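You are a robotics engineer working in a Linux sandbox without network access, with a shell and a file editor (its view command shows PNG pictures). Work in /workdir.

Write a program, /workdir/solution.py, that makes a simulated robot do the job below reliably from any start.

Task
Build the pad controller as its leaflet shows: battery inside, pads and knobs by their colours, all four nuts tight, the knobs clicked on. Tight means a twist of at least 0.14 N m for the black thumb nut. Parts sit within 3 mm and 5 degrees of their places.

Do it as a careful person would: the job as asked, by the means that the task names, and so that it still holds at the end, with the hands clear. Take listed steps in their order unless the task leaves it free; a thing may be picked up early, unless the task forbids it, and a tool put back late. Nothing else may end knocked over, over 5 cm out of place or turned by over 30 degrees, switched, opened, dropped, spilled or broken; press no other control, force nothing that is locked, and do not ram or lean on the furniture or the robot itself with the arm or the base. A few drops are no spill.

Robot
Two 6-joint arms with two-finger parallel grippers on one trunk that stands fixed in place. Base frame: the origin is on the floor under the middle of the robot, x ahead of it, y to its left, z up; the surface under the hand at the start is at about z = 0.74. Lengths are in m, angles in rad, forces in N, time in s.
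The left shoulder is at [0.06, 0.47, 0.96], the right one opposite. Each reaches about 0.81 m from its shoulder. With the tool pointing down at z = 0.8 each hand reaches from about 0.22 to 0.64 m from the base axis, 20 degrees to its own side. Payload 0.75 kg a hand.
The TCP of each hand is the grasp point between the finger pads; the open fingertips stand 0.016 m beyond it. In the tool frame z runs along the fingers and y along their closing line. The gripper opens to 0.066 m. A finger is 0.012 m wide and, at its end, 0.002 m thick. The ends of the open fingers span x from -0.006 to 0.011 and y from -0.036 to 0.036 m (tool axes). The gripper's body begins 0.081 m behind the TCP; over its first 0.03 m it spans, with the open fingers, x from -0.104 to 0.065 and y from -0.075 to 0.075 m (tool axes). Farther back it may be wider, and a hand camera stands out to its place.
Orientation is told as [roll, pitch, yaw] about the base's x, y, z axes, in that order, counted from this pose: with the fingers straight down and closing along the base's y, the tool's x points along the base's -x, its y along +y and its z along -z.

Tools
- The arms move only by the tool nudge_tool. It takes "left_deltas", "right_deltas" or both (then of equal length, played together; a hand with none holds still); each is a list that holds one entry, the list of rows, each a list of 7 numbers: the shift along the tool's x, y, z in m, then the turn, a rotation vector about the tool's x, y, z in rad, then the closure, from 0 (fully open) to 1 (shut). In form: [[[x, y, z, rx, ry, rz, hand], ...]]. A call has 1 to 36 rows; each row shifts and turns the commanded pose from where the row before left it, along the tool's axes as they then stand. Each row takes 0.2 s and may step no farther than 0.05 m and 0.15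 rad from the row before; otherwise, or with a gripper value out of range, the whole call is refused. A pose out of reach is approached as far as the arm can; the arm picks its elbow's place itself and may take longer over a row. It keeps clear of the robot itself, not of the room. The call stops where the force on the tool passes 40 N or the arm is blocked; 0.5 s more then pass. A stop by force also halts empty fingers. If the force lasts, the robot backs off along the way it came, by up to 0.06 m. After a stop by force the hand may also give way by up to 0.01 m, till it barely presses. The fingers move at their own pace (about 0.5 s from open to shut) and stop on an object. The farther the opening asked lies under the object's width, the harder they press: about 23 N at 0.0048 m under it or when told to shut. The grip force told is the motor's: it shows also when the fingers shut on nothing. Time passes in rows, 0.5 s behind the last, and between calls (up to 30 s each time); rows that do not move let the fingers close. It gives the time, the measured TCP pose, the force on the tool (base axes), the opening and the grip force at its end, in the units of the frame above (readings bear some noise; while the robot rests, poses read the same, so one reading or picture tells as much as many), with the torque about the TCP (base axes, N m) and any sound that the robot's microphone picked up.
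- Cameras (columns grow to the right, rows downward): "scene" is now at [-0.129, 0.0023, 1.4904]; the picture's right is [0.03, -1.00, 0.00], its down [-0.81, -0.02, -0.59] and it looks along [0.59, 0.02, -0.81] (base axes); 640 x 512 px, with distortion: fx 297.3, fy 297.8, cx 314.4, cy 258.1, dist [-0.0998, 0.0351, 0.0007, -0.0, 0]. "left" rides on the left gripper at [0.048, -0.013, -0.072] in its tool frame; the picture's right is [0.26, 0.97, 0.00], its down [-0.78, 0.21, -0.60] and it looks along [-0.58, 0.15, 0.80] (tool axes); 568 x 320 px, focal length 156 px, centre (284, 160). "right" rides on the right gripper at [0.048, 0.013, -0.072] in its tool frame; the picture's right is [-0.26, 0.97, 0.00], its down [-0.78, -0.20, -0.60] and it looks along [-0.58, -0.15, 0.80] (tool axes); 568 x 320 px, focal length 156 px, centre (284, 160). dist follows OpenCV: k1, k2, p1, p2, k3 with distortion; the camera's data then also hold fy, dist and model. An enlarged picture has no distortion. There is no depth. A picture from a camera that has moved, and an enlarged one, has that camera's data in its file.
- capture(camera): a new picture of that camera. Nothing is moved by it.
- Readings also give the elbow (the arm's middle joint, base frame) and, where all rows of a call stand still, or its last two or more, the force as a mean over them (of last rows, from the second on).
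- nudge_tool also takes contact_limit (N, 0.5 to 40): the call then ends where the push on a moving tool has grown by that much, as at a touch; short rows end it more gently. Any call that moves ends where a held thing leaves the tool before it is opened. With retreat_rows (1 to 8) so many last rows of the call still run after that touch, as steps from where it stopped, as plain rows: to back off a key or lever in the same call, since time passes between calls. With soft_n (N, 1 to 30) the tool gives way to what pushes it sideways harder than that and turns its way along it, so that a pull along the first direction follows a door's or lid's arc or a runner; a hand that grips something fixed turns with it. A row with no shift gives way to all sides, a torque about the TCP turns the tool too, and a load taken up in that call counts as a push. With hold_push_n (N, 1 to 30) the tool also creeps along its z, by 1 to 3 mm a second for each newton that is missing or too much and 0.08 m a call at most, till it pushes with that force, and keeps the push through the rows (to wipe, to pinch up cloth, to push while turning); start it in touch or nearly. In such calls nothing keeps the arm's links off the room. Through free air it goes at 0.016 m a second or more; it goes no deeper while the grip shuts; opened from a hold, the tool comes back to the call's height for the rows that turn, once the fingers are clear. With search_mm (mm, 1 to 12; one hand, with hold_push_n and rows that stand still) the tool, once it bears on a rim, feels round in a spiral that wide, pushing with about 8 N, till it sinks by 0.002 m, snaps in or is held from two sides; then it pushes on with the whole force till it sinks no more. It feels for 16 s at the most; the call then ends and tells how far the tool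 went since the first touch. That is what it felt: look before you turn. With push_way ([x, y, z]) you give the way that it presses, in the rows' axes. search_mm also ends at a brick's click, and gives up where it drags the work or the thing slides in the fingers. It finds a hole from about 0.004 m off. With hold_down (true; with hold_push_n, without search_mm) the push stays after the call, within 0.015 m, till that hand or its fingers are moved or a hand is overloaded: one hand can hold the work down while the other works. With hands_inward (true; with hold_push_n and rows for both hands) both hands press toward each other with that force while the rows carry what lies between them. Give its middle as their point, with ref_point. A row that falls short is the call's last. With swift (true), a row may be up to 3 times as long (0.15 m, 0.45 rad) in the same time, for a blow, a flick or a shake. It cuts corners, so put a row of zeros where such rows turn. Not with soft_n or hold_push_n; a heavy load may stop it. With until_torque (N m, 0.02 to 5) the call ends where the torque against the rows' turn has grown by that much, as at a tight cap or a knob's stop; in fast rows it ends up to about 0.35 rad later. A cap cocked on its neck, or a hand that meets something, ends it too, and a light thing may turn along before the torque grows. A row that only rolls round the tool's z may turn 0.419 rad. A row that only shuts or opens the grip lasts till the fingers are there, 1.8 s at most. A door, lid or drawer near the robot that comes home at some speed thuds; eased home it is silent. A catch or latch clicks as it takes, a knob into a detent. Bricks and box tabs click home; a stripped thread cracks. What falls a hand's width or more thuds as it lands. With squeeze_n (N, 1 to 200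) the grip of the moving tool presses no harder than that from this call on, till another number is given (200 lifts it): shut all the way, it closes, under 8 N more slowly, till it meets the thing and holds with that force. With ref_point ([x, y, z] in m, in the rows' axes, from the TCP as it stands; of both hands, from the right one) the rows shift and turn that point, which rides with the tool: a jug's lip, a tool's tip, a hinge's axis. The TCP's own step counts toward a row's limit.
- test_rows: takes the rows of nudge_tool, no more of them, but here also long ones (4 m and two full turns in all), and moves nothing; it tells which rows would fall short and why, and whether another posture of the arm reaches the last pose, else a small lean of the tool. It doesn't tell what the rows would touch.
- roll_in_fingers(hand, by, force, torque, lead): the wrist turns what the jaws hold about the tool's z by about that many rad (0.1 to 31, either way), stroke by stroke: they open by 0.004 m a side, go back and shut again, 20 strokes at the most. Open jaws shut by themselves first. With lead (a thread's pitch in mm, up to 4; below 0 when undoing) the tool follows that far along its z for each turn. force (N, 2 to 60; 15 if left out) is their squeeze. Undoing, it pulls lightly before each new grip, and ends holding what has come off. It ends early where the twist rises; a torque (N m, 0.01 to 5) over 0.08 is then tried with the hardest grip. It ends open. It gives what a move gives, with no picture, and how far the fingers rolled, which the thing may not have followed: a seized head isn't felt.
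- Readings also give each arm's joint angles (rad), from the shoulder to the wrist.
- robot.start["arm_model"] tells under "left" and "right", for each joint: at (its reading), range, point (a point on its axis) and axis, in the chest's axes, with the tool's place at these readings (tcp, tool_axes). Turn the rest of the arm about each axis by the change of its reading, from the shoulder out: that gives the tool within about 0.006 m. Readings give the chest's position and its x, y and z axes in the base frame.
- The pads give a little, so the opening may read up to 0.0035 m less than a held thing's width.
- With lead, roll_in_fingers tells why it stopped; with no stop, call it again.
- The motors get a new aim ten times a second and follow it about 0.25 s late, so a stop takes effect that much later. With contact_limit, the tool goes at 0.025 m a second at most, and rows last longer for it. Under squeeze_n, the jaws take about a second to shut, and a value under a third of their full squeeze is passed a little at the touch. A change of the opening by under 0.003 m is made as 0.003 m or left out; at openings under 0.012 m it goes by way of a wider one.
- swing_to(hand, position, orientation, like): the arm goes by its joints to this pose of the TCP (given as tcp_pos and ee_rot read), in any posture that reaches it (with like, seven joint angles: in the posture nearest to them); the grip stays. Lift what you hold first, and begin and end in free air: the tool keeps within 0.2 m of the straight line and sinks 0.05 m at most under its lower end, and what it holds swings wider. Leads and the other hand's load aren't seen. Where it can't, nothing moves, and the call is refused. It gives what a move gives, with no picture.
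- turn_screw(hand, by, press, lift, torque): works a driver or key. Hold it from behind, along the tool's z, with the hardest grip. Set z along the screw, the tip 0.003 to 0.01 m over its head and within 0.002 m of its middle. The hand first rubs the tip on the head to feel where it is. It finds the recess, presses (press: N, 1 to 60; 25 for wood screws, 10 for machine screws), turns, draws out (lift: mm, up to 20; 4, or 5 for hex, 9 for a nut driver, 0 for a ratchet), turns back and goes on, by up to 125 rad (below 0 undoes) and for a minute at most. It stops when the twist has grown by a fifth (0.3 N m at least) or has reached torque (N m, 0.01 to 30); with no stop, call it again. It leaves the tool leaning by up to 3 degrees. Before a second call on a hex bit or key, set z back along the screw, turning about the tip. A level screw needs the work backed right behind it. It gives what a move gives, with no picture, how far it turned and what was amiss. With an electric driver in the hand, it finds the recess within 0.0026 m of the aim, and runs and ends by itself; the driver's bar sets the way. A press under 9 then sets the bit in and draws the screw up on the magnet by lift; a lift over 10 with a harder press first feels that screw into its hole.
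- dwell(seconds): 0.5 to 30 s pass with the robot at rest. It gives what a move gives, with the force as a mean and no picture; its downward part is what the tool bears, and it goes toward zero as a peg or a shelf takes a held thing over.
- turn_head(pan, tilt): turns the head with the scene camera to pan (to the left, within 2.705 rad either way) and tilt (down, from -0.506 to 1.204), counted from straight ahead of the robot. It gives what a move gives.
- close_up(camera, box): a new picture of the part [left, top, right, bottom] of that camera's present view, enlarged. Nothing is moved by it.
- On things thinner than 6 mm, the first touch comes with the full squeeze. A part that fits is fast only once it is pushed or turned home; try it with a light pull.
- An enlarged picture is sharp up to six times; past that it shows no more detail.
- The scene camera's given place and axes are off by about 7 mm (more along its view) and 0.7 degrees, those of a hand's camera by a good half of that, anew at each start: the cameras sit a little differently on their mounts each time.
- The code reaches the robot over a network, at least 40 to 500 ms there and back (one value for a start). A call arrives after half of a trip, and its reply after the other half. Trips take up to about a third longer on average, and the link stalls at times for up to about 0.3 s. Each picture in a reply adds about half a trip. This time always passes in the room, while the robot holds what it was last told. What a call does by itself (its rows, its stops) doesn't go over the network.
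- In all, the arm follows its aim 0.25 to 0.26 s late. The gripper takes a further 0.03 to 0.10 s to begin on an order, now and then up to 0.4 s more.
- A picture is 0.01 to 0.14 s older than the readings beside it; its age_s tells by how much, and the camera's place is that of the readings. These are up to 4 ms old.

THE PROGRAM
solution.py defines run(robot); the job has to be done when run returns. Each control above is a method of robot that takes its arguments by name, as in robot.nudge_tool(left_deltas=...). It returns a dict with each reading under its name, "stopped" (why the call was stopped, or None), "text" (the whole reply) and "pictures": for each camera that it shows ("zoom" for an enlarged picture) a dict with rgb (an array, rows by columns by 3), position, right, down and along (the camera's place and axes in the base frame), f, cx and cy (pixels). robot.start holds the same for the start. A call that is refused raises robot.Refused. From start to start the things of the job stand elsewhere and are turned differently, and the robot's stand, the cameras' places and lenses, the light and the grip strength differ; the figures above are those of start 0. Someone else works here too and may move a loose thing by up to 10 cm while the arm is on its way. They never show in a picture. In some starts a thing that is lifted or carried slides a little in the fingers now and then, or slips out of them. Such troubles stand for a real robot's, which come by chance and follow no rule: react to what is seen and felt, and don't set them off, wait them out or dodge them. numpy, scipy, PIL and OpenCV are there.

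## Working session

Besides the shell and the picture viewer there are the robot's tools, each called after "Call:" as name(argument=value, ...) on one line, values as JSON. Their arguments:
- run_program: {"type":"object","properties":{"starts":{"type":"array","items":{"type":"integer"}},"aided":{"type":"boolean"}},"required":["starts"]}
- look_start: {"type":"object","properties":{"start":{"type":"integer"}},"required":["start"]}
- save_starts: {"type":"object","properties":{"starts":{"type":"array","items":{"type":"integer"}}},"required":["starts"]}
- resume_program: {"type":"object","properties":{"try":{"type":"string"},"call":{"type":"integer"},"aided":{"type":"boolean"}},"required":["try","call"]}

Start 0 reads:
time: 0.0
left_tcp_pos: [0.3304, 0.1233, 1.047]
left_ee_rot: [0.012, 0.01, -0.004]
left_contact_force: [0.5, 0.8, -0.4]
left_torque: [0.0, 0.01, -0.02]
left_finger_gap: 0.0659
left_grip_force: 0.0
left_joint angles: [0.908, 0.291, 0.0, 1.223, 0.002, 1.642, 0.904]
left_elbow: [0.148, 0.357, 1.2299]
right_tcp_pos: [0.3272, -0.1316, 1.0352]
right_ee_rot: [-0.012, 0.009, 0.003]
right_contact_force: [0.1, -0.2, 1.0]
right_torque: [-0.02, 0.03, 0.0]
right_finger_gap: 0.0659
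right_grip_force: 0.0
right_joint angles: [0.902, 0.26, 0.0, 1.311, 0.0, 1.588, 0.897]
right_elbow: [0.1429, -0.3642, 1.2349]
chest position: [0.0001, -0.0, 0.9599]
chest axes: [[1.0, 0.0, 0.0], [0.0, 1.0, 0.0], [0.0, 0.0, 1.0]]
head pan, tilt: [0.03, 0.941]
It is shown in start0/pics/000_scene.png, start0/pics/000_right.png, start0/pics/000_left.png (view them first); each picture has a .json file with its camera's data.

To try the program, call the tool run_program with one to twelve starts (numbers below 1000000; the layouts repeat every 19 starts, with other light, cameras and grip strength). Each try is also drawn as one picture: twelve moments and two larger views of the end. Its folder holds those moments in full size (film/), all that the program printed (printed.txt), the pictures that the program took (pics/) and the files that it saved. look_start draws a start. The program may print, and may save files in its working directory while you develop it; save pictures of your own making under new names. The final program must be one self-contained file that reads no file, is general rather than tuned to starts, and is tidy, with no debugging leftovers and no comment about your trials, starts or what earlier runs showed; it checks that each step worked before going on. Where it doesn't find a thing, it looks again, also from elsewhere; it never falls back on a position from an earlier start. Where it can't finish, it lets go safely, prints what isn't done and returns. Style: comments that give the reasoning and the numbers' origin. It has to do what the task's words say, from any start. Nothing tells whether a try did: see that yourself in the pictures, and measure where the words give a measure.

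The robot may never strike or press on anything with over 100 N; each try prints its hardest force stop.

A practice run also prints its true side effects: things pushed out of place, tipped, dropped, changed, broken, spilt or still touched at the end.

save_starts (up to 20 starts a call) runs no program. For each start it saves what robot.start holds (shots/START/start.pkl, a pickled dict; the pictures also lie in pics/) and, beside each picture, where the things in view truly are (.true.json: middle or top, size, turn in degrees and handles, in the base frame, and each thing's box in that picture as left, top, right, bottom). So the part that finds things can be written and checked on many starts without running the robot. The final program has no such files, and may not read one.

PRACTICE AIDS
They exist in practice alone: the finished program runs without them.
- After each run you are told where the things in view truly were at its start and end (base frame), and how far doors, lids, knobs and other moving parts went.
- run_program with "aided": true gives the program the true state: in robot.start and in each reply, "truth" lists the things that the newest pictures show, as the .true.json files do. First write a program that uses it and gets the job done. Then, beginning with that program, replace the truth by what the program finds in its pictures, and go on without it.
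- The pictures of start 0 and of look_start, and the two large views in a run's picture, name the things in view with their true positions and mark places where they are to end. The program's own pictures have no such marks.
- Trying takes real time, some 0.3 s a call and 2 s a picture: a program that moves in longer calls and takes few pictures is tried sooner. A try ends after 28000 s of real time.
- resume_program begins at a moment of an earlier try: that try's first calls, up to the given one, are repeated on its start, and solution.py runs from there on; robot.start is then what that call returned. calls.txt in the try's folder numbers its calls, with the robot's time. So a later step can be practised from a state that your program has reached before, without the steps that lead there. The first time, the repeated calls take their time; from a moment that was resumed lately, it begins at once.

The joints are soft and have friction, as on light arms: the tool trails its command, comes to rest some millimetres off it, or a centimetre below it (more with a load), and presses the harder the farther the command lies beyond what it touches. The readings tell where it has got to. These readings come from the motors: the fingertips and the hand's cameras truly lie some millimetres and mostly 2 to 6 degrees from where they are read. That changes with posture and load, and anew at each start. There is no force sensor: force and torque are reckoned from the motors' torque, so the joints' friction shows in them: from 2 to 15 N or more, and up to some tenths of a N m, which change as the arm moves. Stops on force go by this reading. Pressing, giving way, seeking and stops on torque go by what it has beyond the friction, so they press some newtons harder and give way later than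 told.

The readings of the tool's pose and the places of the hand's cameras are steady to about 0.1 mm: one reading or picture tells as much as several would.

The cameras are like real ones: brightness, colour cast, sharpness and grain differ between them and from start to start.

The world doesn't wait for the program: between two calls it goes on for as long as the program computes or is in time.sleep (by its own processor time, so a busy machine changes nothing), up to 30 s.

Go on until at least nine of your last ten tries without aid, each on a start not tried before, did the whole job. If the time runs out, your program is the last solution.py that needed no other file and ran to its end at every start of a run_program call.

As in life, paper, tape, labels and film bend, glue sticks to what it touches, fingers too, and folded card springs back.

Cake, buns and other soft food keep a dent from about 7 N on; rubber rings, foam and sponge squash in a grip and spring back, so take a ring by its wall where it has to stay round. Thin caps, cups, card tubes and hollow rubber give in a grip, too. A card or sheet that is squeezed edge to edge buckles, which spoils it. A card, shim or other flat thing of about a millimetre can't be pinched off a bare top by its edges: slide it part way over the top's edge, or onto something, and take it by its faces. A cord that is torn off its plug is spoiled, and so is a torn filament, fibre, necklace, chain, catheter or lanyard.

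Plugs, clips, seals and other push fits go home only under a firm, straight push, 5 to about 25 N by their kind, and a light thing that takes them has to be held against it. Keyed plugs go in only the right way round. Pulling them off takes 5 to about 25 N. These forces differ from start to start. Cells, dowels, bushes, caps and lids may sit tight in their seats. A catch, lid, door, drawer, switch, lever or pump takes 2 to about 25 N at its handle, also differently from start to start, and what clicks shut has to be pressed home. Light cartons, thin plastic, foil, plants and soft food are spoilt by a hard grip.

```bash
cd /workdir; ls -laR . | head -50; nproc; free -g; python3 -c "import cv2, numpy, scipy; print(cv2.__version__, numpy.__version__, scipy.__version__)"
```

```text
.:
total 16
drwxr-xr-x  4 agent agent 4096 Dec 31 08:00 .
drwxr-xr-x 22 root  root  4096 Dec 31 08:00 ..
drwxr-xr-x  2 agent agent 4096 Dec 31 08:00 pics
drwxr-xr-x  3 agent agent 4096 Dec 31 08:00 start0

./pics:
total 8
drwxr-xr-x 2 agent agent 4096 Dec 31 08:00 .
drwxr-xr-x 4 agent agent 4096 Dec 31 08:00 ..

./start0:
total 12
drwxr-xr-x 3 agent agent 4096 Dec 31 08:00 .
drwxr-xr-x 4 agent agent 4096 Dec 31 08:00 ..
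drwxr-xr-x 2 agent agent 4096 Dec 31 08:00 pics

./start0/pics:
total 952
drwxr-xr-x 2 agent agent   4096 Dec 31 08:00 .
drwxr-xr-x 3 agent agent   4096 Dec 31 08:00 ..
-rw-r--r-- 1 agent agent    195 Jan  1  1970 000_left.json
-rw-r--r-- 1 agent agent 269112 Jan  1  1970 000_left.png
-rw-r--r-- 1 agent agent    200 Jan  1  1970 000_right.json
-rw-r--r-- 1 agent agent 263543 Jan  1  1970 000_right.png
-rw-r--r-- 1 agent agent    274 Jan  1  1970 000_scene.json
-rw-r--r-- 1 agent agent 417211 Jan  1  1970 000_scene.png
2
               total        used        free      shared  buff/cache   available
Mem:               3           0           3           0           0           3
Swap:              0           0           0
4.12.0 2.3.5 1.16.1
```

View /workdir/start0/pics/000_scene.png

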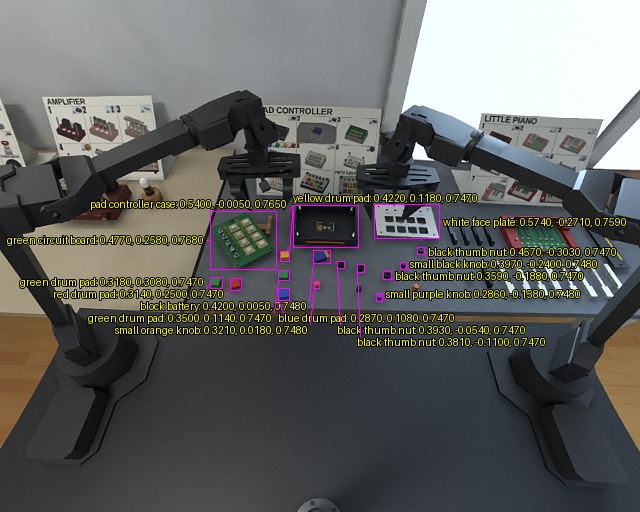

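View /workdir/start0/pics/000_right.png

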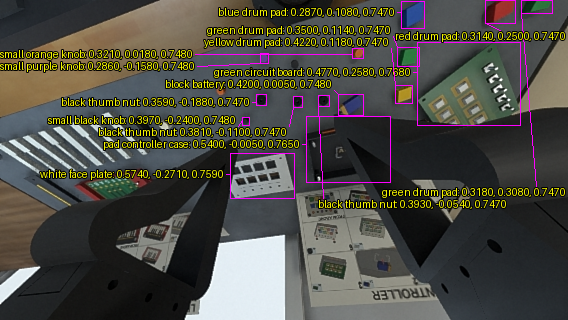

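View /workdir/start0/pics/000_left.png

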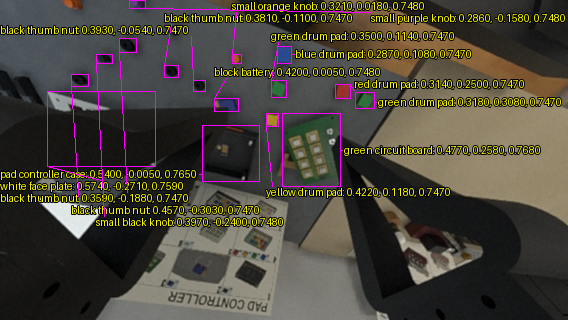

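Call:
save_starts(starts=[0,1,2,3,4,5,6,7,8,9,10,11,12,13,14,15,16,17,18])

```text
shots/0: start.pkl, pics/000_scene.true.json, pics/000_right.true.json, pics/000_left.true.json
shots/1: start.pkl, pics/000_scene.true.json, pics/000_right.true.json, pics/000_left.true.json
shots/2: start.pkl, pics/000_scene.true.json, pics/000_right.true.json, pics/000_left.true.json
shots/3: start.pkl, pics/000_scene.true.json, pics/000_right.true.json, pics/000_left.true.json
shots/4: start.pkl, pics/000_scene.true.json, pics/000_right.true.json, pics/000_left.true.json
shots/5: start.pkl, pics/000_scene.true.json, pics/000_right.true.json, pics/000_left.true.json
shots/6: start.pkl, pics/000_scene.true.json, pics/000_right.true.json, pics/000_left.true.json
shots/7: start.pkl, pics/000_scene.true.json, pics/000_right.true.json, pics/000_left.true.json
shots/8: start.pkl, pics/000_scene.true.json, pics/000_right.true.json, pics/000_left.true.json
shots/9: start.pkl, pics/000_scene.true.json, pics/000_right.true.json, pics/000_left.true.json
shots/10: start.pkl, pics/000_scene.true.json, pics/000_right.true.json, pics/000_left.true.json
shots/11: start.pkl, pics/000_scene.true.json, pics/000_right.true.json, pics/000_left.true.json
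shots/12: start.pkl, pics/000_scene.true.json, pics/000_right.true.json, pics/000_left.true.json
shots/13: start.pkl, pics/000_scene.true.json, pics/000_right.true.json, pics/000_left.true.json
shots/14: start.pkl, pics/000_scene.true.json, pics/000_right.true.json, pics/000_left.true.json
shots/15: start.pkl, pics/000_scene.true.json, pics/000_right.true.json, pics/000_left.true.json
shots/16: start.pkl, pics/000_scene.true.json, pics/000_right.true.json, pics/000_left.true.json
shots/17: start.pkl, pics/000_scene.true.json, pics/000_right.true.json, pics/000_left.true.json
shots/18: start.pkl, pics/000_scene.true.json, pics/000_right.true.json, pics/000_left.true.json
```

```bash
cd /workdir; cat start0/pics/*.json; ls -R shots | head -40; cat shots/0/pics/*scene.true.json
```

```text
{"position": [0.283, 0.1099, 1.12], "right": [-0.2522, 0.9675, 0.0127], "down": [0.7829, 0.1963, 0.5904], "along": [0.5688, 0.1588, -0.8071], "f": 155.8, "cx": 284.0, "cy": 160.0, "age_s": 0.029}{"position": [0.2799, -0.1186, 1.1085], "right": [0.2524, 0.9675, -0.016], "down": [0.7824, -0.1944, 0.5917], "along": [0.5693, -0.1619, -0.8061], "f": 155.8, "cx": 284.0, "cy": 160.0, "age_s": 0.034}{"position": [-0.129, 0.0023, 1.4904], "right": [0.0295, -0.9996, 0.0], "down": [-0.8081, -0.0239, -0.5886], "along": [0.5884, 0.0174, -0.8084], "f": 297.3, "cx": 314.4, "cy": 258.1, "fy": 297.8, "dist": [-0.0998, 0.0351, 0.0007, -0.0, 0], "model": "radial", "age_s": 0.029}shots:
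0
1
10
11
12
13
14
15
16
17
18
2
3
4
5
6
7
8
9

shots/0:
pics
start.pkl

shots/0/pics:
000_left.json
000_left.png
000_left.true.json
000_right.json
000_right.png
000_right.true.json
000_scene.json
000_scene.png
000_scene.true.json

shots/1:
pics
start.pkl

{"time_s": 0.0, "things": [{"name": "pad controller case", "centre": [0.54, -0.005, 0.765], "size": [0.2, 0.144, 0.051], "yaw": -90.0, "tilt": 0, "foot_top_z": [0.74, 0.791], "box": [293, 205, 358, 247]}, {"name": "block battery", "centre": [0.42, 0.005, 0.748], "size": [0.048, 0.026, 0.017], "yaw": 113.0, "tilt": 0, "foot_top_z": [0.74, 0.757], "box": [313, 250, 330, 263]}, {"name": "green circuit board", "centre": [0.477, 0.258, 0.768], "size": [0.19, 0.134, 0.021], "yaw": 37.0, "tilt": 2, "foot_top_z": [0.753, 0.782], "box": [210, 211, 276, 269]}, {"name": "yellow drum pad", "centre": [0.422, 0.118, 0.747], "size": [0.026, 0.026, 0.015], "yaw": 8.0, "tilt": 0, "foot_top_z": [0.74, 0.755], "box": [280, 251, 289, 261]}, {"name": "green drum pad", "centre": [0.318, 0.308, 0.747], "size": [0.026, 0.026, 0.015], "yaw": -93.0, "tilt": 0, "foot_top_z": [0.74, 0.755], "box": [210, 277, 222, 288]}, {"name": "blue drum pad", "centre": [0.287, 0.108, 0.747], "size": [0.026, 0.026, 0.015], "yaw": -78.0, "tilt": 0, "foot_top_z": [0.74, 0.755], "box": [278, 288, 289, 300]}, {"name": "red drum pad", "centre": [0.314, 0.25, 0.747], "size": [0.026, 0.026, 0.015], "yaw": 108.0, "tilt": 0, "foot_top_z": [0.74, 0.755], "box": [230, 278, 241, 290]}, {"name": "green drum pad", "centre": [0.35, 0.114, 0.747], "size": [0.026, 0.026, 0.015], "yaw": 85.0, "tilt": 0, "foot_top_z": [0.74, 0.755], "box": [278, 270, 289, 280]}, {"name": "white face plate", "centre": [0.574, -0.271, 0.759], "size": [0.2, 0.144, 0.002], "yaw": -91.0, "tilt": 0, "foot_top_z":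 [0.758, 0.76], "box": [374, 204, 439, 238]}, {"name": "black thumb nut", "centre": [0.393, -0.054, 0.747], "size": [0.021, 0.021, 0.015], "yaw": 16.0, "tilt": 0, "foot_top_z": [0.74, 0.755], "box": [337, 261, 344, 268]}, {"name": "black thumb nut", "centre": [0.381, -0.11, 0.747], "size": [0.021, 0.021, 0.015], "yaw": 36.0, "tilt": 0, "foot_top_z": [0.74, 0.755], "box": [357, 264, 364, 272]}, {"name": "black thumb nut", "centre": [0.359, -0.188, 0.747], "size": [0.021, 0.021, 0.015], "yaw": -59.0, "tilt": 0, "foot_top_z": [0.74, 0.755], "box": [383, 271, 391, 279]}, {"name": "black thumb nut", "centre": [0.457, -0.303, 0.747], "size": [0.021, 0.021, 0.015], "yaw": 77.0, "tilt": 0, "foot_top_z": [0.74, 0.755], "box": [417, 247, 424, 254]}, {"name": "small orange knob", "centre": [0.321, 0.018, 0.748], "size": [0.015, 0.015, 0.017], "yaw": 103.0, "tilt": 0, "foot_top_z": [0.74, 0.757], "box": [314, 281, 319, 288]}, {"name": "small black knob", "centre": [0.397, -0.24, 0.748], "size": [0.015, 0.015, 0.017], "yaw": -150.0, "tilt": 0, "foot_top_z": [0.74, 0.757], "box": [400, 262, 406, 269]}, {"name": "small purple knob", "centre": [0.286, -0.158, 0.748], "size": [0.015, 0.015, 0.017], "yaw": 51.0, "tilt": 0, "foot_top_z": [0.74, 0.757], "box": [376, 293, 382, 301]}]}
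```

```bash
cd /workdir; cat > /tmp/t.py <<'E'
import json,pickle
for s in range(19):
    d=json.load(open(f'shots/{s}/pics/000_scene.true.json'))
    print('--',s, [k for k in d if k not in('things','time_s')])
    for t in d['things']:
        print('  ',t['name'],t['centre'],t['size'],t['yaw'],t['tilt'],t['foot_top_z'],{k:v for k,v in t.items() if k not in ('name','centre','size','yaw','tilt','foot_top_z','box')} or '')
E
python3 /tmp/t.py | head -120; python3 -c "
import pickle
d=pickle.load(open('shots/0/start.pkl','rb'))
for k,v in d.items():
    if k!='pictures': print(k,repr(v)[:2500])
print({k:list(v.keys()) for k,v in d['pictures'].items()})"
```

```text
-- 0 []
   pad controller case [0.54, -0.005, 0.765] [0.2, 0.144, 0.051] -90.0 0 [0.74, 0.791] 
   block battery [0.42, 0.005, 0.748] [0.048, 0.026, 0.017] 113.0 0 [0.74, 0.757] 
   green circuit board [0.477, 0.258, 0.768] [0.19, 0.134, 0.021] 37.0 2 [0.753, 0.782] 
   yellow drum pad [0.422, 0.118, 0.747] [0.026, 0.026, 0.015] 8.0 0 [0.74, 0.755] 
   green drum pad [0.318, 0.308, 0.747] [0.026, 0.026, 0.015] -93.0 0 [0.74, 0.755] 
   blue drum pad [0.287, 0.108, 0.747] [0.026, 0.026, 0.015] -78.0 0 [0.74, 0.755] 
   red drum pad [0.314, 0.25, 0.747] [0.026, 0.026, 0.015] 108.0 0 [0.74, 0.755] 
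   green drum pad [0.35, 0.114, 0.747] [0.026, 0.026, 0.015] 85.0 0 [0.74, 0.755] 
   white face plate [0.574, -0.271, 0.759] [0.2, 0.144, 0.002] -91.0 0 [0.758, 0.76] 
   black thumb nut [0.393, -0.054, 0.747] [0.021, 0.021, 0.015] 16.0 0 [0.74, 0.755] 
   black thumb nut [0.381, -0.11, 0.747] [0.021, 0.021, 0.015] 36.0 0 [0.74, 0.755] 
   black thumb nut [0.359, -0.188, 0.747] [0.021, 0.021, 0.015] -59.0 0 [0.74, 0.755] 
   black thumb nut [0.457, -0.303, 0.747] [0.021, 0.021, 0.015] 77.0 0 [0.74, 0.755] 
   small orange knob [0.321, 0.018, 0.748] [0.015, 0.015, 0.017] 103.0 0 [0.74, 0.757] 
   small black knob [0.397, -0.24, 0.748] [0.015, 0.015, 0.017] -150.0 0 [0.74, 0.757] 
   small purple knob [0.286, -0.158, 0.748] [0.015, 0.015, 0.017] 51.0 0 [0.74, 0.757] 
-- 1 []
   pad controller case [0.589, -0.038, 0.765] [0.2, 0.144, 0.051] -95.0 0 [0.74, 0.791] 
   block battery [0.462, -0.118, 0.748] [0.048, 0.026, 0.017] 75.0 0 [0.74, 0.757] 
   green circuit board [0.435, 0.248, 0.766] [0.19, 0.134, 0.021] 169.0 2 [0.751, 0.781] 
   red drum pad [0.389, 0.105, 0.747] [0.026, 0.026, 0.015] 132.0 0 [0.74, 0.755] 
   yellow drum pad [0.298, 0.034, 0.747] [0.026, 0.026, 0.015] 142.0 0 [0.74, 0.755] 
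   green drum pad [0.297, 0.225, 0.747] [0.026, 0.026, 0.015] 1.0 0 [0.74, 0.755] 
   blue drum pad [0.391, 0.201, 0.748] [0.026, 0.026, 0.015] -97.0 0 [0.74, 0.755] 
   blue drum pad [0.366, 0.019, 0.747] [0.026, 0.026, 0.015] 122.0 0 [0.74, 0.755] 
   red drum pad [0.304, 0.13, 0.747] [0.026, 0.026, 0.015] -119.0 0 [0.74, 0.755] 
   green drum pad [0.526, 0.11, 0.747] [0.026, 0.026, 0.015] -67.0 0 [0.74, 0.755] 
   white face plate [0.586, -0.281, 0.759] [0.2, 0.144, 0.002] -76.0 0 [0.758, 0.76] 
   black thumb nut [0.424, -0.174, 0.747] [0.021, 0.021, 0.015] 117.0 0 [0.74, 0.755] 
   black thumb nut [0.392, -0.245, 0.747] [0.021, 0.021, 0.015] -66.0 0 [0.74, 0.755] 
   black thumb nut [0.388, -0.102, 0.747] [0.021, 0.021, 0.015] -35.0 0 [0.74, 0.755] 
   black thumb nut [0.462, -0.274, 0.747] [0.021, 0.021, 0.015] 172.0 0 [0.74, 0.755] 
   small orange knob [0.284, -0.061, 0.748] [0.015, 0.015, 0.017] 128.0 0 [0.74, 0.757] 
-- 2 []
   pad controller case [0.531, 0.023, 0.765] [0.2, 0.144, 0.051] 73.0 0 [0.74, 0.791] 
   block battery [0.309, 0.036, 0.748] [0.048, 0.026, 0.017] -98.0 0 [0.74, 0.757] 
   green circuit board [0.463, 0.356, 0.76] [0.19, 0.134, 0.021] 117.0 6 [0.74, 0.78] 
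   red drum pad [0.404, 0.192, 0.747] [0.026, 0.026, 0.015] -116.0 0 [0.74, 0.755] 
   yellow drum pad [0.39, 0.032, 0.747] [0.026, 0.026, 0.015] -129.0 0 [0.74, 0.755] 
   green drum pad [0.288, 0.33, 0.747] [0.026, 0.026, 0.015] -66.0 0 [0.74, 0.755] 
   blue drum pad [0.388, 0.255, 0.747] [0.026, 0.026, 0.015] -103.0 0 [0.74, 0.755] 
   blue drum pad [0.317, 0.13, 0.747] [0.026, 0.026, 0.015] -166.0 0 [0.74, 0.755] 
   red drum pad [0.302, 0.216, 0.747] [0.026, 0.026, 0.015] 90.0 0 [0.74, 0.755] 
   yellow drum pad [0.376, 0.326, 0.747] [0.026, 0.026, 0.015] -82.0 0 [0.74, 0.755] 
   green drum pad [0.395, 0.089, 0.747] [0.026, 0.026, 0.015] -109.0 0 [0.74, 0.755] 
   white face plate [0.629, -0.233, 0.759] [0.2, 0.144, 0.002] -98.0 0 [0.758, 0.76] 
   black thumb nut [0.387, -0.122, 0.747] [0.021, 0.021, 0.015] -79.0 0 [0.74, 0.755] 
   black thumb nut [0.327, -0.051, 0.747] [0.021, 0.021, 0.015] 159.0 0 [0.74, 0.755] 
   black thumb nut [0.421, -0.23, 0.747] [0.021, 0.021, 0.015] -115.0 0 [0.74, 0.755] 
   black thumb nut [0.456, -0.303, 0.747] [0.021, 0.021, 0.015] 37.0 0 [0.74, 0.755] 
-- 3 []
   pad controller case [0.615, 0.136, 0.765] [0.2, 0.144, 0.051] -96.0 0 [0.74, 0.791] 
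   block battery [0.392, 0.111, 0.748] [0.048, 0.026, 0.017] 138.0 0 [0.74, 0.757] 
   green circuit board [0.553, 0.393, 0.768] [0.19, 0.134, 0.021] -56.0 3 [0.752, 0.785] 
   red drum pad [0.374, 0.297, 0.747] [0.026, 0.026, 0.015] -64.0 0 [0.74, 0.755] 
   yellow drum pad [0.467, 0.144, 0.747] [0.026, 0.026, 0.015] -143.0 0 [0.74, 0.755] 
   green drum pad [0.445, 0.442, 0.747] [0.026, 0.026, 0.015] -77.0 0 [0.74, 0.755] 
   blue drum pad [0.448, 0.295, 0.747] [0.026, 0.026, 0.015] -103.0 0 [0.74, 0.755] 
   blue drum pad [0.387, 0.407, 0.747] [0.026, 0.026, 0.015] 117.0 0 [0.74, 0.755] 
   red drum pad [0.395, 0.349, 0.747] [0.026, 0.026, 0.015] 33.0 0 [0.74, 0.755] 
   green drum pad [0.409, 0.208, 0.747] [0.026, 0.026, 0.015] -65.0 0 [0.74, 0.755] 
   white face plate [0.617, -0.116, 0.759] [0.2, 0.144, 0.002] -89.0 0 [0.758, 0.76] 
   black thumb nut [0.489, 0.005, 0.747] [0.021, 0.021, 0.015] -5.0 0 [0.74, 0.755] 
   black thumb nut [0.473, 0.074, 0.747] [0.021, 0.021, 0.015] 107.0 0 [0.74, 0.755] 
   black thumb nut [0.434, -0.076, 0.747] [0.021, 0.021, 0.015] -129.0 0 [0.74, 0.755] 
   black thumb nut [0.475, -0.251, 0.747] [0.021, 0.021, 0.015] -31.0 0 [0.74, 0.755] 
   small orange knob [0.386, -0.029, 0.748] [0.015, 0.015, 0.017] -133.0 0 [0.74, 0.757] 
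-- 4 []
   pad controller case [0.64, -0.105, 0.765] [0.2, 0.144, 0.051] -90.0 0 [0.74, 0.791] 
   block battery [0.508, -0.144, 0.748] [0.048, 0.026, 0.017] 33.0 0 [0.74, 0.757] 
   green circuit board [0.702, 0.161, 0.767] [0.19, 0.134, 0.021] 98.0 9 [0.74, 0.794] 
   red drum pad [0.458, -0.007, 0.747] [0.026, 0.026, 0.015] -81.0 0 [0.74, 0.755] 
   yellow drum pad [0.503, 0.077, 0.747] [0.026, 0.026, 0.015] 22.0 0 [0.74, 0.755] 
   green drum pad [0.405, 0.273, 0.747] [0.026, 0.026, 0.015] 88.0 0 [0.74, 0.755] 
   blue drum pad [0.474, 0.137, 0.747] [0.026, 0.026, 0.015] -69.0 0 [0.74, 0.755] 
   blue drum pad [0.406, 0.015, 0.747] [0.026, 0.026, 0.015] -9.0 0 [0.74, 0.755] 
   red drum pad [0.399, 0.129, 0.747] [0.026, 0.026, 0.015] 74.0 0 [0.74, 0.755] 
   yellow drum pad [0.413, 0.206, 0.747] [0.026, 0.026, 0.015] 57.0 0 [0.74, 0.755] 
   green drum pad [0.584, 0.074, 0.747] [0.026, 0.026, 0.015] -12.0 0 [0.74, 0.755] 
   white face plate [0.631, -0.352, 0.759] [0.2, 0.144, 0.002] -90.0 0 [0.758, 0.76] 
   black thumb nut [0.537, -0.072, 0.747] [0.021, 0.021, 0.015] 5.0 0 [0.74, 0.755] 
   black thumb nut [0.493, -0.211, 0.747] [0.021, 0.021, 0.015] 86.0 0 [0.74, 0.755] 
   black thumb nut [0.462, -0.284, 0.747] [0.021, 0.021, 0.015] -149.0 0 [0.74, 0.755] 
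   black thumb nut [0.502, -0.338, 0.747] [0.021, 0.021, 0.015] 170.0 0 [0.74, 0.755] 
-- 5 []
   pad controller case [0.565, 0.09, 0.765] [0.2, 0.144, 0.051] 97.0 0 [0.74, 0.791] 
   block battery [0.303, 0.082, 0.748] [0.048, 0.026, 0.017] -126.0 0 [0.74, 0.757] 
   green circuit board [0.343, 0.38, 0.761] [0.19, 0.134, 0.021] -106.0 6 [0.74, 0.781] 
   red drum pad [0.372, 0.18, 0.747] [0.026, 0.026, 0.015] 108.0 0 [0.74, 0.755] 
   yellow drum pad [0.306, 0.156, 0.747] [0.026, 0.026, 0.015] 147.0 0 [0.74, 0.755] 
   green drum pad [0.387, 0.279, 0.747] [0.026, 0.026, 0.015] 129.0 0 [0.74, 0.755] 
   blue drum pad [0.446, 0.215, 0.747] [0.026, 0.026, 0.015] 43.0 0 [0.74, 0.755] 
   blue drum pad [0.324, 0.222, 0.747] [0.026, 0.026, 0.015] -169.0 0 [0.74, 0.755] 
   red drum pad [0.425, 0.372, 0.747] [0.026, 0.026, 0.015] -114.0 0 [0.74, 0.755] 
   yellow drum pad [0.328, 0.275, 0.748] [0.026, 0.026, 0.015] -146.0 0 [0.74, 0.755] 
   green drum pad [0.444, 0.088, 0.747] [0.026, 0.026, 0.015] 38.0 0 [0.74, 0.755] 
   white face plate [0.558, -0.164, 0.759] [0.2, 0.144, 0.002] -91.0 0 [0.758, 0.76] 
   black thumb nut [0.42, -0.04, 0.747] [0.021, 0.021, 0.015] 160.0 0 [0.74, 0.755] 
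   black thumb nut [0.399, 0.024, 0.747] [0.021, 0.021, 0.015] -111.0 0 [0.74, 0.755] 
   black thumb nut [0.416, -0.174, 0.747] [0.021, 0.021, 0.015] 51.0 0 [0.74, 0.755] 
   black thumb nut [0.339, -0.232, 0.747] [0.021, 0.021, 0.015] 106.0 0 [0.74, 0.755] 
-- 6 []
   pad controller case [0.563, 0.018, 0.765] [0.2, 0.144, 0.051] 91.0 0 [0.74, 0.791] 
   block battery [0.443, -0.017, 0.748] [0.048, 0.026, 0.017] 52.0 0 [0.74, 0.757] 
   green circuit board [0.475, 0.272, 0.768] [0.19, 0.134, 0.021] 162.0 1 [0.755, 0.781] 
   red drum pad [0.305, 0.075, 0.747] [0.026, 0.026, 0.015] -95.0 0 [0.74, 0.755] 
   yellow drum pad [0.349, 0.026, 0.747] [0.026, 0.026, 0.015] 92.0 0 [0.74, 0.755] 
   green drum pad [0.3, 0.339, 0.747] [0.026, 0.026, 0.015] -78.0 0 [0.74, 0.755] 
   blue drum pad [0.389, 0.229, 0.747] [0.026, 0.026, 0.015] -80.0 0 [0.74, 0.755] 
   blue drum pad [0.285, 0.18, 0.747] [0.026, 0.026, 0.015] -114.0 0 [0.74, 0.755] 
   red drum pad [0.309, 0.258, 0.747] [0.026, 0.026, 0.015] -77.0 0 [0.74, 0.755] 
   green drum pad [0.452, 0.143, 0.747] [0.026, 0.026, 0.015] -11.0 0 [0.74, 0.755] 
   white face plate [0.562, -0.281, 0.759] [0.2, 0.144, 0.002] -92.0 0 [0.758, 0.76] 
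   black thumb nut [0.4, -0.09, 0.747] [0.021, 0.021, 0.015] -58.0 0 [0.74, 0.755] 
   black thumb nut [0.552, -0.125, 0.747] [0.021, 0.021, 0.015] -28.0 0 [0.74, 0.755] 
   black thumb nut [0.459, -0.336, 0.747] [0.021, 0.021, 0.015] -5.0 0 [0.74, 0.755] 
   black thumb nut [0.375, -0.3, 0.747] [0.021, 0.021, 0.015] -12.0 0 [0.74, 0.755] 
   small orange knob [0.401, -0.223, 0.748] [0.015, 0.015, 0.017] 115.0 0 [0.74, 0.757] 
-- 7 []
stopped None
text 'time: 0.0\nleft_tcp_pos: [0.3304, 0.1233, 1.047]\nleft_ee_rot: [0.012, 0.01, -0.004]\nleft_contact_force: [0.5, 0.8, -0.4]\nleft_torque: [0.0, 0.01, -0.02]\nleft_finger_gap: 0.0659\nleft_grip_force: 0.0\nleft_joint angles: [0.908, 0.291, 0.0, 1.223, 0.002, 1.642, 0.904]\nleft_elbow: [0.148, 0.357, 1.2299]\nright_tcp_pos: [0.3272, -0.1316, 1.0352]\nright_ee_rot: [-0.012, 0.009, 0.003]\nright_contact_force: [0.1, -0.2, 1.0]\nright_torque: [-0.02, 0.03, 0.0]\nright_finger_gap: 0.0659\nright_grip_force: 0.0\nright_joint angles: [0.902, 0.26, 0.0, 1.311, 0.0, 1.588, 0.897]\nright_elbow: [0.1429, -0.3642, 1.2349]\nchest position: [0.0001, -0.0, 0.9599]\nchest axes: [[1.0, 0.0, 0.0], [0.0, 1.0, 0.0], [0.0, 0.0, 1.0]]\nhead pan, tilt: [0.03, 0.941]'
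time 0.0
left_tcp_pos [0.3304, 0.1233, 1.047]
left_ee_rot [0.012, 0.01, -0.004]
left_contact_force [0.5, 0.8, -0.4]
left_torque [0.0, 0.01, -0.02]
left_finger_gap 0.0659
left_grip_force 0.0
left_joint angles [0.908, 0.291, 0.0, 1.223, 0.002, 1.642, 0.904]
left_elbow [0.148, 0.357, 1.2299]
right_tcp_pos [0.3272, -0.1316, 1.0352]
right_ee_rot [-0.012, 0.009, 0.003]
right_contact_force [0.1, -0.2, 1.0]
right_torque [-0.02, 0.03, 0.0]
right_finger_gap 0.0659
right_grip_force 0.0
right_joint angles [0.902, 0.26, 0.0, 1.311, 0.0, 1.588, 0.897]
right_elbow [0.1429, -0.3642, 1.2349]
chest position [0.0001, -0.0, 0.9599]
chest axes [[1.0, 0.0, 0.0], [0.0, 1.0, 0.0], [0.0, 0.0, 1.0]]
head pan, tilt [0.03, 0.941]
arm_model {'left': {'at': [0.90757, 0.29147, 0.0, 1.22365, 0.0014, 1.64218, 0.90356], 'range': [[-3.05433, 3.05433], [-1.81514, 1.22173], [0.0, 0.0], [0.03491, 3.10669], [-3.05433, 3.05433], [-1.8326, 2.19911], [-3.05433, 3.05433]], 'point': [[0.06, 0.47, -0.048], [0.06, 0.47, 0.0], [0.06, 0.47, 0.0], [0.1482, 0.3571, 0.2702], [0.2711, 0.1998, 0.2814], [0.3326, 0.1211, 0.287], [0.3315, 0.1223, 0.1822]], 'axis': [[0.0, 0.0, -1.0], [0.788, 0.6157, 0.0], [0.0, 0.0, 0.0], [0.788, 0.6157, 0.0], [-0.6147, 0.7868, -0.0558], [0.788, 0.6156, -0.0014], [0.0107, -0.0114, 0.9999]], 'slides': [False, False, False, False, False, False, False], 'tcp': [0.3305, 0.1234, 0.0872], 'tool_axes': [[-0.9999, 0.0032, 0.0099], [0.0034, 0.9999, 0.0114], [-0.0099, 0.0114, -0.9999]]}, 'right': {'at': [0.90234, 0.25936, 0.0, 1.31074, -0.00017, 1.58808, 0.89727], 'range': [[-3.05433, 3.05433], [-1.81514, 1.22173], [0.0, 0.0], [0.03491, 3.10669], [-3.05433, 3.05433], [-1.8326, 2.19911], [-3.05433, 3.05433]], 'point': [[0.06, -0.47, -0.048], [0.06, -0.47, 0.0], [0.06, -0.47, 0.0], [0.1433, -0.3645, 0.2747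], [0.2673, -0.2075, 0.2749], [0.3293, -0.129, 0.2749], [0.3282, -0.1304, 0.1702]], 'axis': [[0.0, 0.0, 1.0], [-0.7848, 0.6197, 0.0], [0.0, 0.0, 0.0], [-0.7848, 0.6197, 0.0], [0.6197, 0.7848, 0.0008], [-0.7848, 0.6197, -0.0002], [-0.0101, -0.0131, -0.9999]], 'slides': [False, False, False, False, False, False, False], 'tcp': [0.3273, -0.1316, 0.0752], 'tool_axes': [[-0.9999, -0.0042, 0.0093], [-0.0043, 0.9999, -0.013], [-0.0093, -0.0131, -0.9999]]}}
{'scene': ['position', 'right', 'down', 'along', 'f', 'cx', 'cy', 'fy', 'dist', 'model', 'age_s', 'rgb'], 'right': ['position', 'right', 'down', 'along', 'f', 'cx', 'cy', 'age_s', 'rgb'], 'left': ['position', 'right', 'down', 'along', 'f', 'cx', 'cy', 'age_s', 'rgb']}Traceback (most recent call last):
  File "/tmp/t.py", line 6, in <module>
    print('  ',t['name'],t['centre'],t['size'],t['yaw'],t['tilt'],t['foot_top_z'],{k:v for k,v in t.items() if k not in ('name','centre','size','yaw','tilt','foot_top_z','box')} or '')
    ~~~~~^^^^^^^^^^^^^^^^^^^^^^^^^^^^^^^^^^^^^^^^^^^^^^^^^^^^^^^^^^^^^^^^^^^^^^^^^^^^^^^^^^^^^^^^^^^^^^^^^^^^^^^^^^^^^^^^^^^^^^^^^^^^^^^^^^^^^^^^^^^^^^^^^^^^^^^^^^^^^^^^^^^^^^^^^^^^^^^
BrokenPipeError: [Errno 32] Broken pipe
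```

Call:
look_start(start=1)

```text
time: 0.0
left_tcp_pos: [0.3461, 0.0654, 0.9863]
left_ee_rot: [0.016, 0.011, -0.003]
left_contact_force: [-0.1, -0.1, 0.0]
left_torque: [0.0, 0.01, -0.02]
left_finger_gap: 0.066
left_grip_force: 0.0
left_joint angles: [0.956, 0.515, 0.0, 1.075, 0.0, 1.571, 0.951]
left_elbow: [0.1753, 0.3071, 1.192]
right_tcp_pos: [0.3088, -0.171, 1.0529]
right_ee_rot: [-0.011, 0.011, 0.003]
right_contact_force: [-0.1, 0.8, -0.4]
right_torque: [0.04, -0.01, 0.02]
right_finger_gap: 0.066
right_grip_force: 0.1
right_joint angles: [0.876, 0.11, 0.0, 1.459, 0.002, 1.588, 0.871]
right_elbow: [0.1192, -0.3988, 1.2521]
chest position: [0.0001, 0.0001, 0.96]
chest axes: [[1.0, 0.0004, 0.0], [-0.0004, 1.0, 0.0], [0.0, 0.0, 1.0]]
head pan, tilt: [-0.042, 0.834]
pictures: runs/002_start1/pics/000_scene.png, runs/002_start1/pics/000_right.png, runs/002_start1/pics/000_left.png
```

View /workdir/runs/002_start1/pics/000_scene.png

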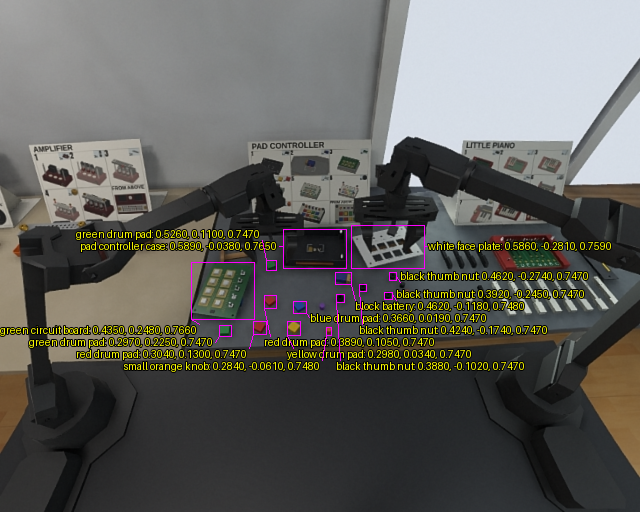

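```bash
cd /workdir; cat > /tmp/t.py <<'E'
import json,pickle
import numpy as np
for s in range(19):
    th={}
    for c in ('scene','left','right'):
        d=json.load(open(f'shots/{s}/pics/000_{c}.true.json'))
        for t in d['things']: th[(t['name'],tuple(t['centre']))]=t
    print('--',s,len(th), end=' ')
    for t in th.values():
        if any(k in t['name'] for k in ('case','board','plate')):
            print(t['name'].split()[-1],t['centre'],t['yaw'],t['tilt'],t['foot_top_z'],end=' | ')
    print()
    for k in ('battery','drum','nut','knob'):
        P=np.array([t['centre'] for t in th.values() if k in t['name']])
        print('     ',k,len(P),P.min(0)[:2] if len(P) else '',P.max(0)[:2] if len(P) else '',[t['name'].split()[1] for t in th.values() if k in t['name']] if k=='knob' else '',end='')
    print([t['name'] for t in th.values() if not any(k in t['name'] for k in ('case','board','plate','battery','drum','nut','knob'))])
E
python3 /tmp/t.py
python3 -c "
from PIL import Image
W=Image.new('RGB',(1920,1536))
for i,s in enumerate([1,2,3,4,5,6,7,8,9]):
    W.paste(Image.open(f'shots/{s}/pics/000_scene.png').crop((120,80,520,400)).resize((640,512),Image.LANCZOS),(640*(i%3),512*(i//3)))
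W.save('/tmp/a.png')"
```

```text
-- 0 16 case [0.54, -0.005, 0.765] -90.0 0 [0.74, 0.791] | board [0.477, 0.258, 0.768] 37.0 2 [0.753, 0.782] | plate [0.574, -0.271, 0.759] -91.0 0 [0.758, 0.76] | 
      battery 1 [0.42  0.005] [0.42  0.005]       drum 5 [0.287 0.108] [0.422 0.308]       nut 4 [ 0.359 -0.303] [ 0.457 -0.054]       knob 3 [ 0.286 -0.24 ] [0.397 0.018] ['orange', 'black', 'purple'][]
-- 1 16 case [0.589, -0.038, 0.765] -95.0 0 [0.74, 0.791] | board [0.435, 0.248, 0.766] 169.0 2 [0.751, 0.781] | plate [0.586, -0.281, 0.759] -76.0 0 [0.758, 0.76] | 
      battery 1 [ 0.462 -0.118] [ 0.462 -0.118]       drum 7 [0.297 0.019] [0.526 0.225]       nut 4 [ 0.388 -0.274] [ 0.462 -0.102]       knob 1 [ 0.284 -0.061] [ 0.284 -0.061] ['orange'][]
-- 2 16 case [0.531, 0.023, 0.765] 73.0 0 [0.74, 0.791] | board [0.463, 0.356, 0.76] 117.0 6 [0.74, 0.78] | plate [0.629, -0.233, 0.759] -98.0 0 [0.758, 0.76] | 
      battery 1 [0.309 0.036] [0.309 0.036]       drum 8 [0.288 0.032] [0.404 0.33 ]       nut 4 [ 0.327 -0.303] [ 0.456 -0.051]       knob 0   [][]
-- 3 16 case [0.615, 0.136, 0.765] -96.0 0 [0.74, 0.791] | board [0.553, 0.393, 0.768] -56.0 3 [0.752, 0.785] | plate [0.617, -0.116, 0.759] -89.0 0 [0.758, 0.76] | 
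      battery 1 [0.392 0.111] [0.392 0.111]       drum 7 [0.374 0.144] [0.467 0.442]       nut 4 [ 0.434 -0.251] [0.489 0.074]       knob 1 [ 0.386 -0.029] [ 0.386 -0.029] ['orange'][]
-- 4 16 case [0.64, -0.105, 0.765] -90.0 0 [0.74, 0.791] | board [0.702, 0.161, 0.767] 98.0 9 [0.74, 0.794] | plate [0.631, -0.352, 0.759] -90.0 0 [0.758, 0.76] | 
      battery 1 [ 0.508 -0.144] [ 0.508 -0.144]       drum 8 [ 0.399 -0.007] [0.584 0.273]       nut 4 [ 0.462 -0.338] [ 0.537 -0.072]       knob 0   [][]
-- 5 16 case [0.565, 0.09, 0.765] 97.0 0 [0.74, 0.791] | board [0.343, 0.38, 0.761] -106.0 6 [0.74, 0.781] | plate [0.558, -0.164, 0.759] -91.0 0 [0.758, 0.76] | 
      battery 1 [0.303 0.082] [0.303 0.082]       drum 8 [0.306 0.088] [0.446 0.372]       nut 4 [ 0.339 -0.232] [0.42  0.024]       knob 0   [][]
-- 6 16 case [0.563, 0.018, 0.765] 91.0 0 [0.74, 0.791] | board [0.475, 0.272, 0.768] 162.0 1 [0.755, 0.781] | plate [0.562, -0.281, 0.759] -92.0 0 [0.758, 0.76] | 
      battery 1 [ 0.443 -0.017] [ 0.443 -0.017]       drum 7 [0.285 0.026] [0.452 0.339]       nut 4 [ 0.375 -0.336] [ 0.552 -0.09 ]       knob 1 [ 0.401 -0.223] [ 0.401 -0.223] ['orange'][]
-- 7 16 case [0.563, -0.101, 0.765] 90.0 0 [0.74, 0.791] | board [0.525, 0.221, 0.765] -13.0 12 [0.74, 0.79] | plate [0.595, -0.358, 0.759] -86.0 0 [0.758, 0.76] | 
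      battery 1 [ 0.4   -0.072] [ 0.4   -0.072]       drum 7 [ 0.306 -0.021] [0.454 0.217]       nut 4 [ 0.382 -0.409] [ 0.485 -0.158]       knob 1 [ 0.323 -0.077] [ 0.323 -0.077] ['orange'][]
-- 8 16 case [0.615, -0.068, 0.765] -75.0 0 [0.74, 0.791] | board [0.517, 0.274, 0.761] 176.0 9 [0.74, 0.783] | plate [0.624, -0.311, 0.759] -79.0 0 [0.758, 0.76] | 
      battery 1 [ 0.465 -0.092] [ 0.465 -0.092]       drum 8 [0.332 0.   ] [0.542 0.227]       nut 4 [ 0.408 -0.37 ] [ 0.485 -0.143]       knob 0   [][]
-- 9 16 case [0.597, 0.053, 0.765] 77.0 0 [0.74, 0.791] | board [0.511, 0.376, 0.768] 84.0 3 [0.751, 0.784] | plate [0.621, -0.221, 0.759] -72.0 0 [0.758, 0.76] | 
      battery 1 [0.396 0.095] [0.396 0.095]       drum 7 [0.332 0.115] [0.508 0.372]       nut 4 [ 0.39  -0.188] [0.467 0.037]       knob 1 [0.441 0.126] [0.441 0.126] ['orange'][]
-- 10 16 case [0.54, -0.005, 0.765] -90.0 0 [0.74, 0.791] | board [0.458, 0.227, 0.768] -179.0 1 [0.755, 0.78] | plate [0.564, -0.244, 0.759] -99.0 0 [0.758, 0.76] | 
      battery 1 [0.403 0.014] [0.403 0.014]       drum 6 [0.289 0.123] [0.363 0.348]       nut 4 [ 0.359 -0.208] [ 0.392 -0.054]       knob 2 [ 0.322 -0.272] [0.335 0.023] ['orange', 'black'][]
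-- 11 16 case [0.572, -0.047, 0.765] 2.0 0 [0.74, 0.791] | board [0.514, 0.222, 0.762] -77.0 9 [0.74, 0.785] | plate [0.546, -0.246, 0.759] -93.0 0 [0.758, 0.76] | 
      battery 1 [0.419 0.005] [0.419 0.005]       drum 8 [0.302 0.033] [0.538 0.295]       nut 4 [ 0.33  -0.257] [ 0.425 -0.082]       knob 0   [][]
-- 12 16 case [0.552, -0.002, 0.765] -90.0 0 [0.74, 0.791] | board [0.374, 0.375, 0.762] 87.0 6 [0.74, 0.784] | plate [0.575, -0.257, 0.759] -95.0 0 [0.758, 0.76] | 
      battery 1 [0.357 0.074] [0.357 0.074]       drum 6 [0.315 0.05 ] [0.462 0.242]       nut 4 [ 0.345 -0.239] [ 0.443 -0.019]       knob 2 [ 0.361 -0.335] [ 0.431 -0.03 ] ['orange', 'black'][]
-- 13 16 case [0.583, 0.031, 0.765] 90.0 0 [0.74, 0.791] | board [0.637, 0.282, 0.769] -142.0 10 [0.745, 0.793] | plate [0.601, -0.278, 0.759] -95.0 0 [0.758, 0.76] | 
      battery 1 [0.397 0.059] [0.397 0.059]       drum 8 [ 0.333 -0.01 ] [0.449 0.327]       nut 4 [ 0.297 -0.252] [ 0.482 -0.028]       knob 0   [][]
-- 14 16 case [0.572, 0.012, 0.765] -90.0 0 [0.74, 0.791] | board [0.568, 0.338, 0.761] 20.0 9 [0.74, 0.782] | plate [0.577, -0.26, 0.759] -86.0 0 [0.758, 0.76] | 
      battery 1 [ 0.432 -0.003] [ 0.432 -0.003]       drum 8 [0.281 0.057] [0.455 0.341]       nut 4 [ 0.38  -0.339] [ 0.459 -0.072]       knob 0   [][]
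-- 15 16 case [0.494, 0.006, 0.765] 2.0 0 [0.74, 0.791] | board [0.517, 0.316, 0.751] 64.0 0 [0.74, 0.761] | plate [0.575, -0.285, 0.759] -77.0 0 [0.758, 0.76] | 
      battery 1 [ 0.347 -0.094] [ 0.347 -0.094]       drum 8 [ 0.32  -0.021] [0.445 0.266]       nut 4 [ 0.317 -0.273] [ 0.505 -0.104]       knob 0   [][]
-- 16 16 case [0.585, 0.036, 0.765] -79.0 0 [0.74, 0.791] | board [0.556, 0.323, 0.768] 139.0 9 [0.74, 0.797] | plate [0.599, -0.262, 0.759] -91.0 0 [0.758, 0.76] | 
      battery 1 [0.375 0.16 ] [0.375 0.16 ]       drum 8 [0.283 0.053] [0.46  0.345]       nut 4 [ 0.381 -0.207] [ 0.486 -0.029]       knob 0   [][]
-- 17 16 case [0.553, 0.072, 0.765] 13.0 0 [0.74, 0.791] | board [0.496, 0.324, 0.768] 155.0 1 [0.755, 0.782] | plate [0.549, -0.239, 0.759] -93.0 0 [0.758, 0.76] | 
      battery 1 [0.406 0.092] [0.406 0.092]       drum 7 [0.301 0.125] [0.449 0.378]       nut 4 [ 0.39  -0.246] [ 0.503 -0.052]       knob 1 [0.308 0.006] [0.308 0.006] ['orange'][]
-- 18 16 case [0.557, -0.021, 0.765] -87.0 0 [0.74, 0.791] | board [0.506, 0.275, 0.768] 12.0 9 [0.74, 0.797] | plate [0.553, -0.253, 0.759] -94.0 0 [0.758, 0.76] | 
      battery 1 [0.377 0.027] [0.377 0.027]       drum 8 [0.29  0.062] [0.47  0.336]       nut 4 [ 0.377 -0.276] [ 0.41  -0.019]       knob 0   [][]
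```

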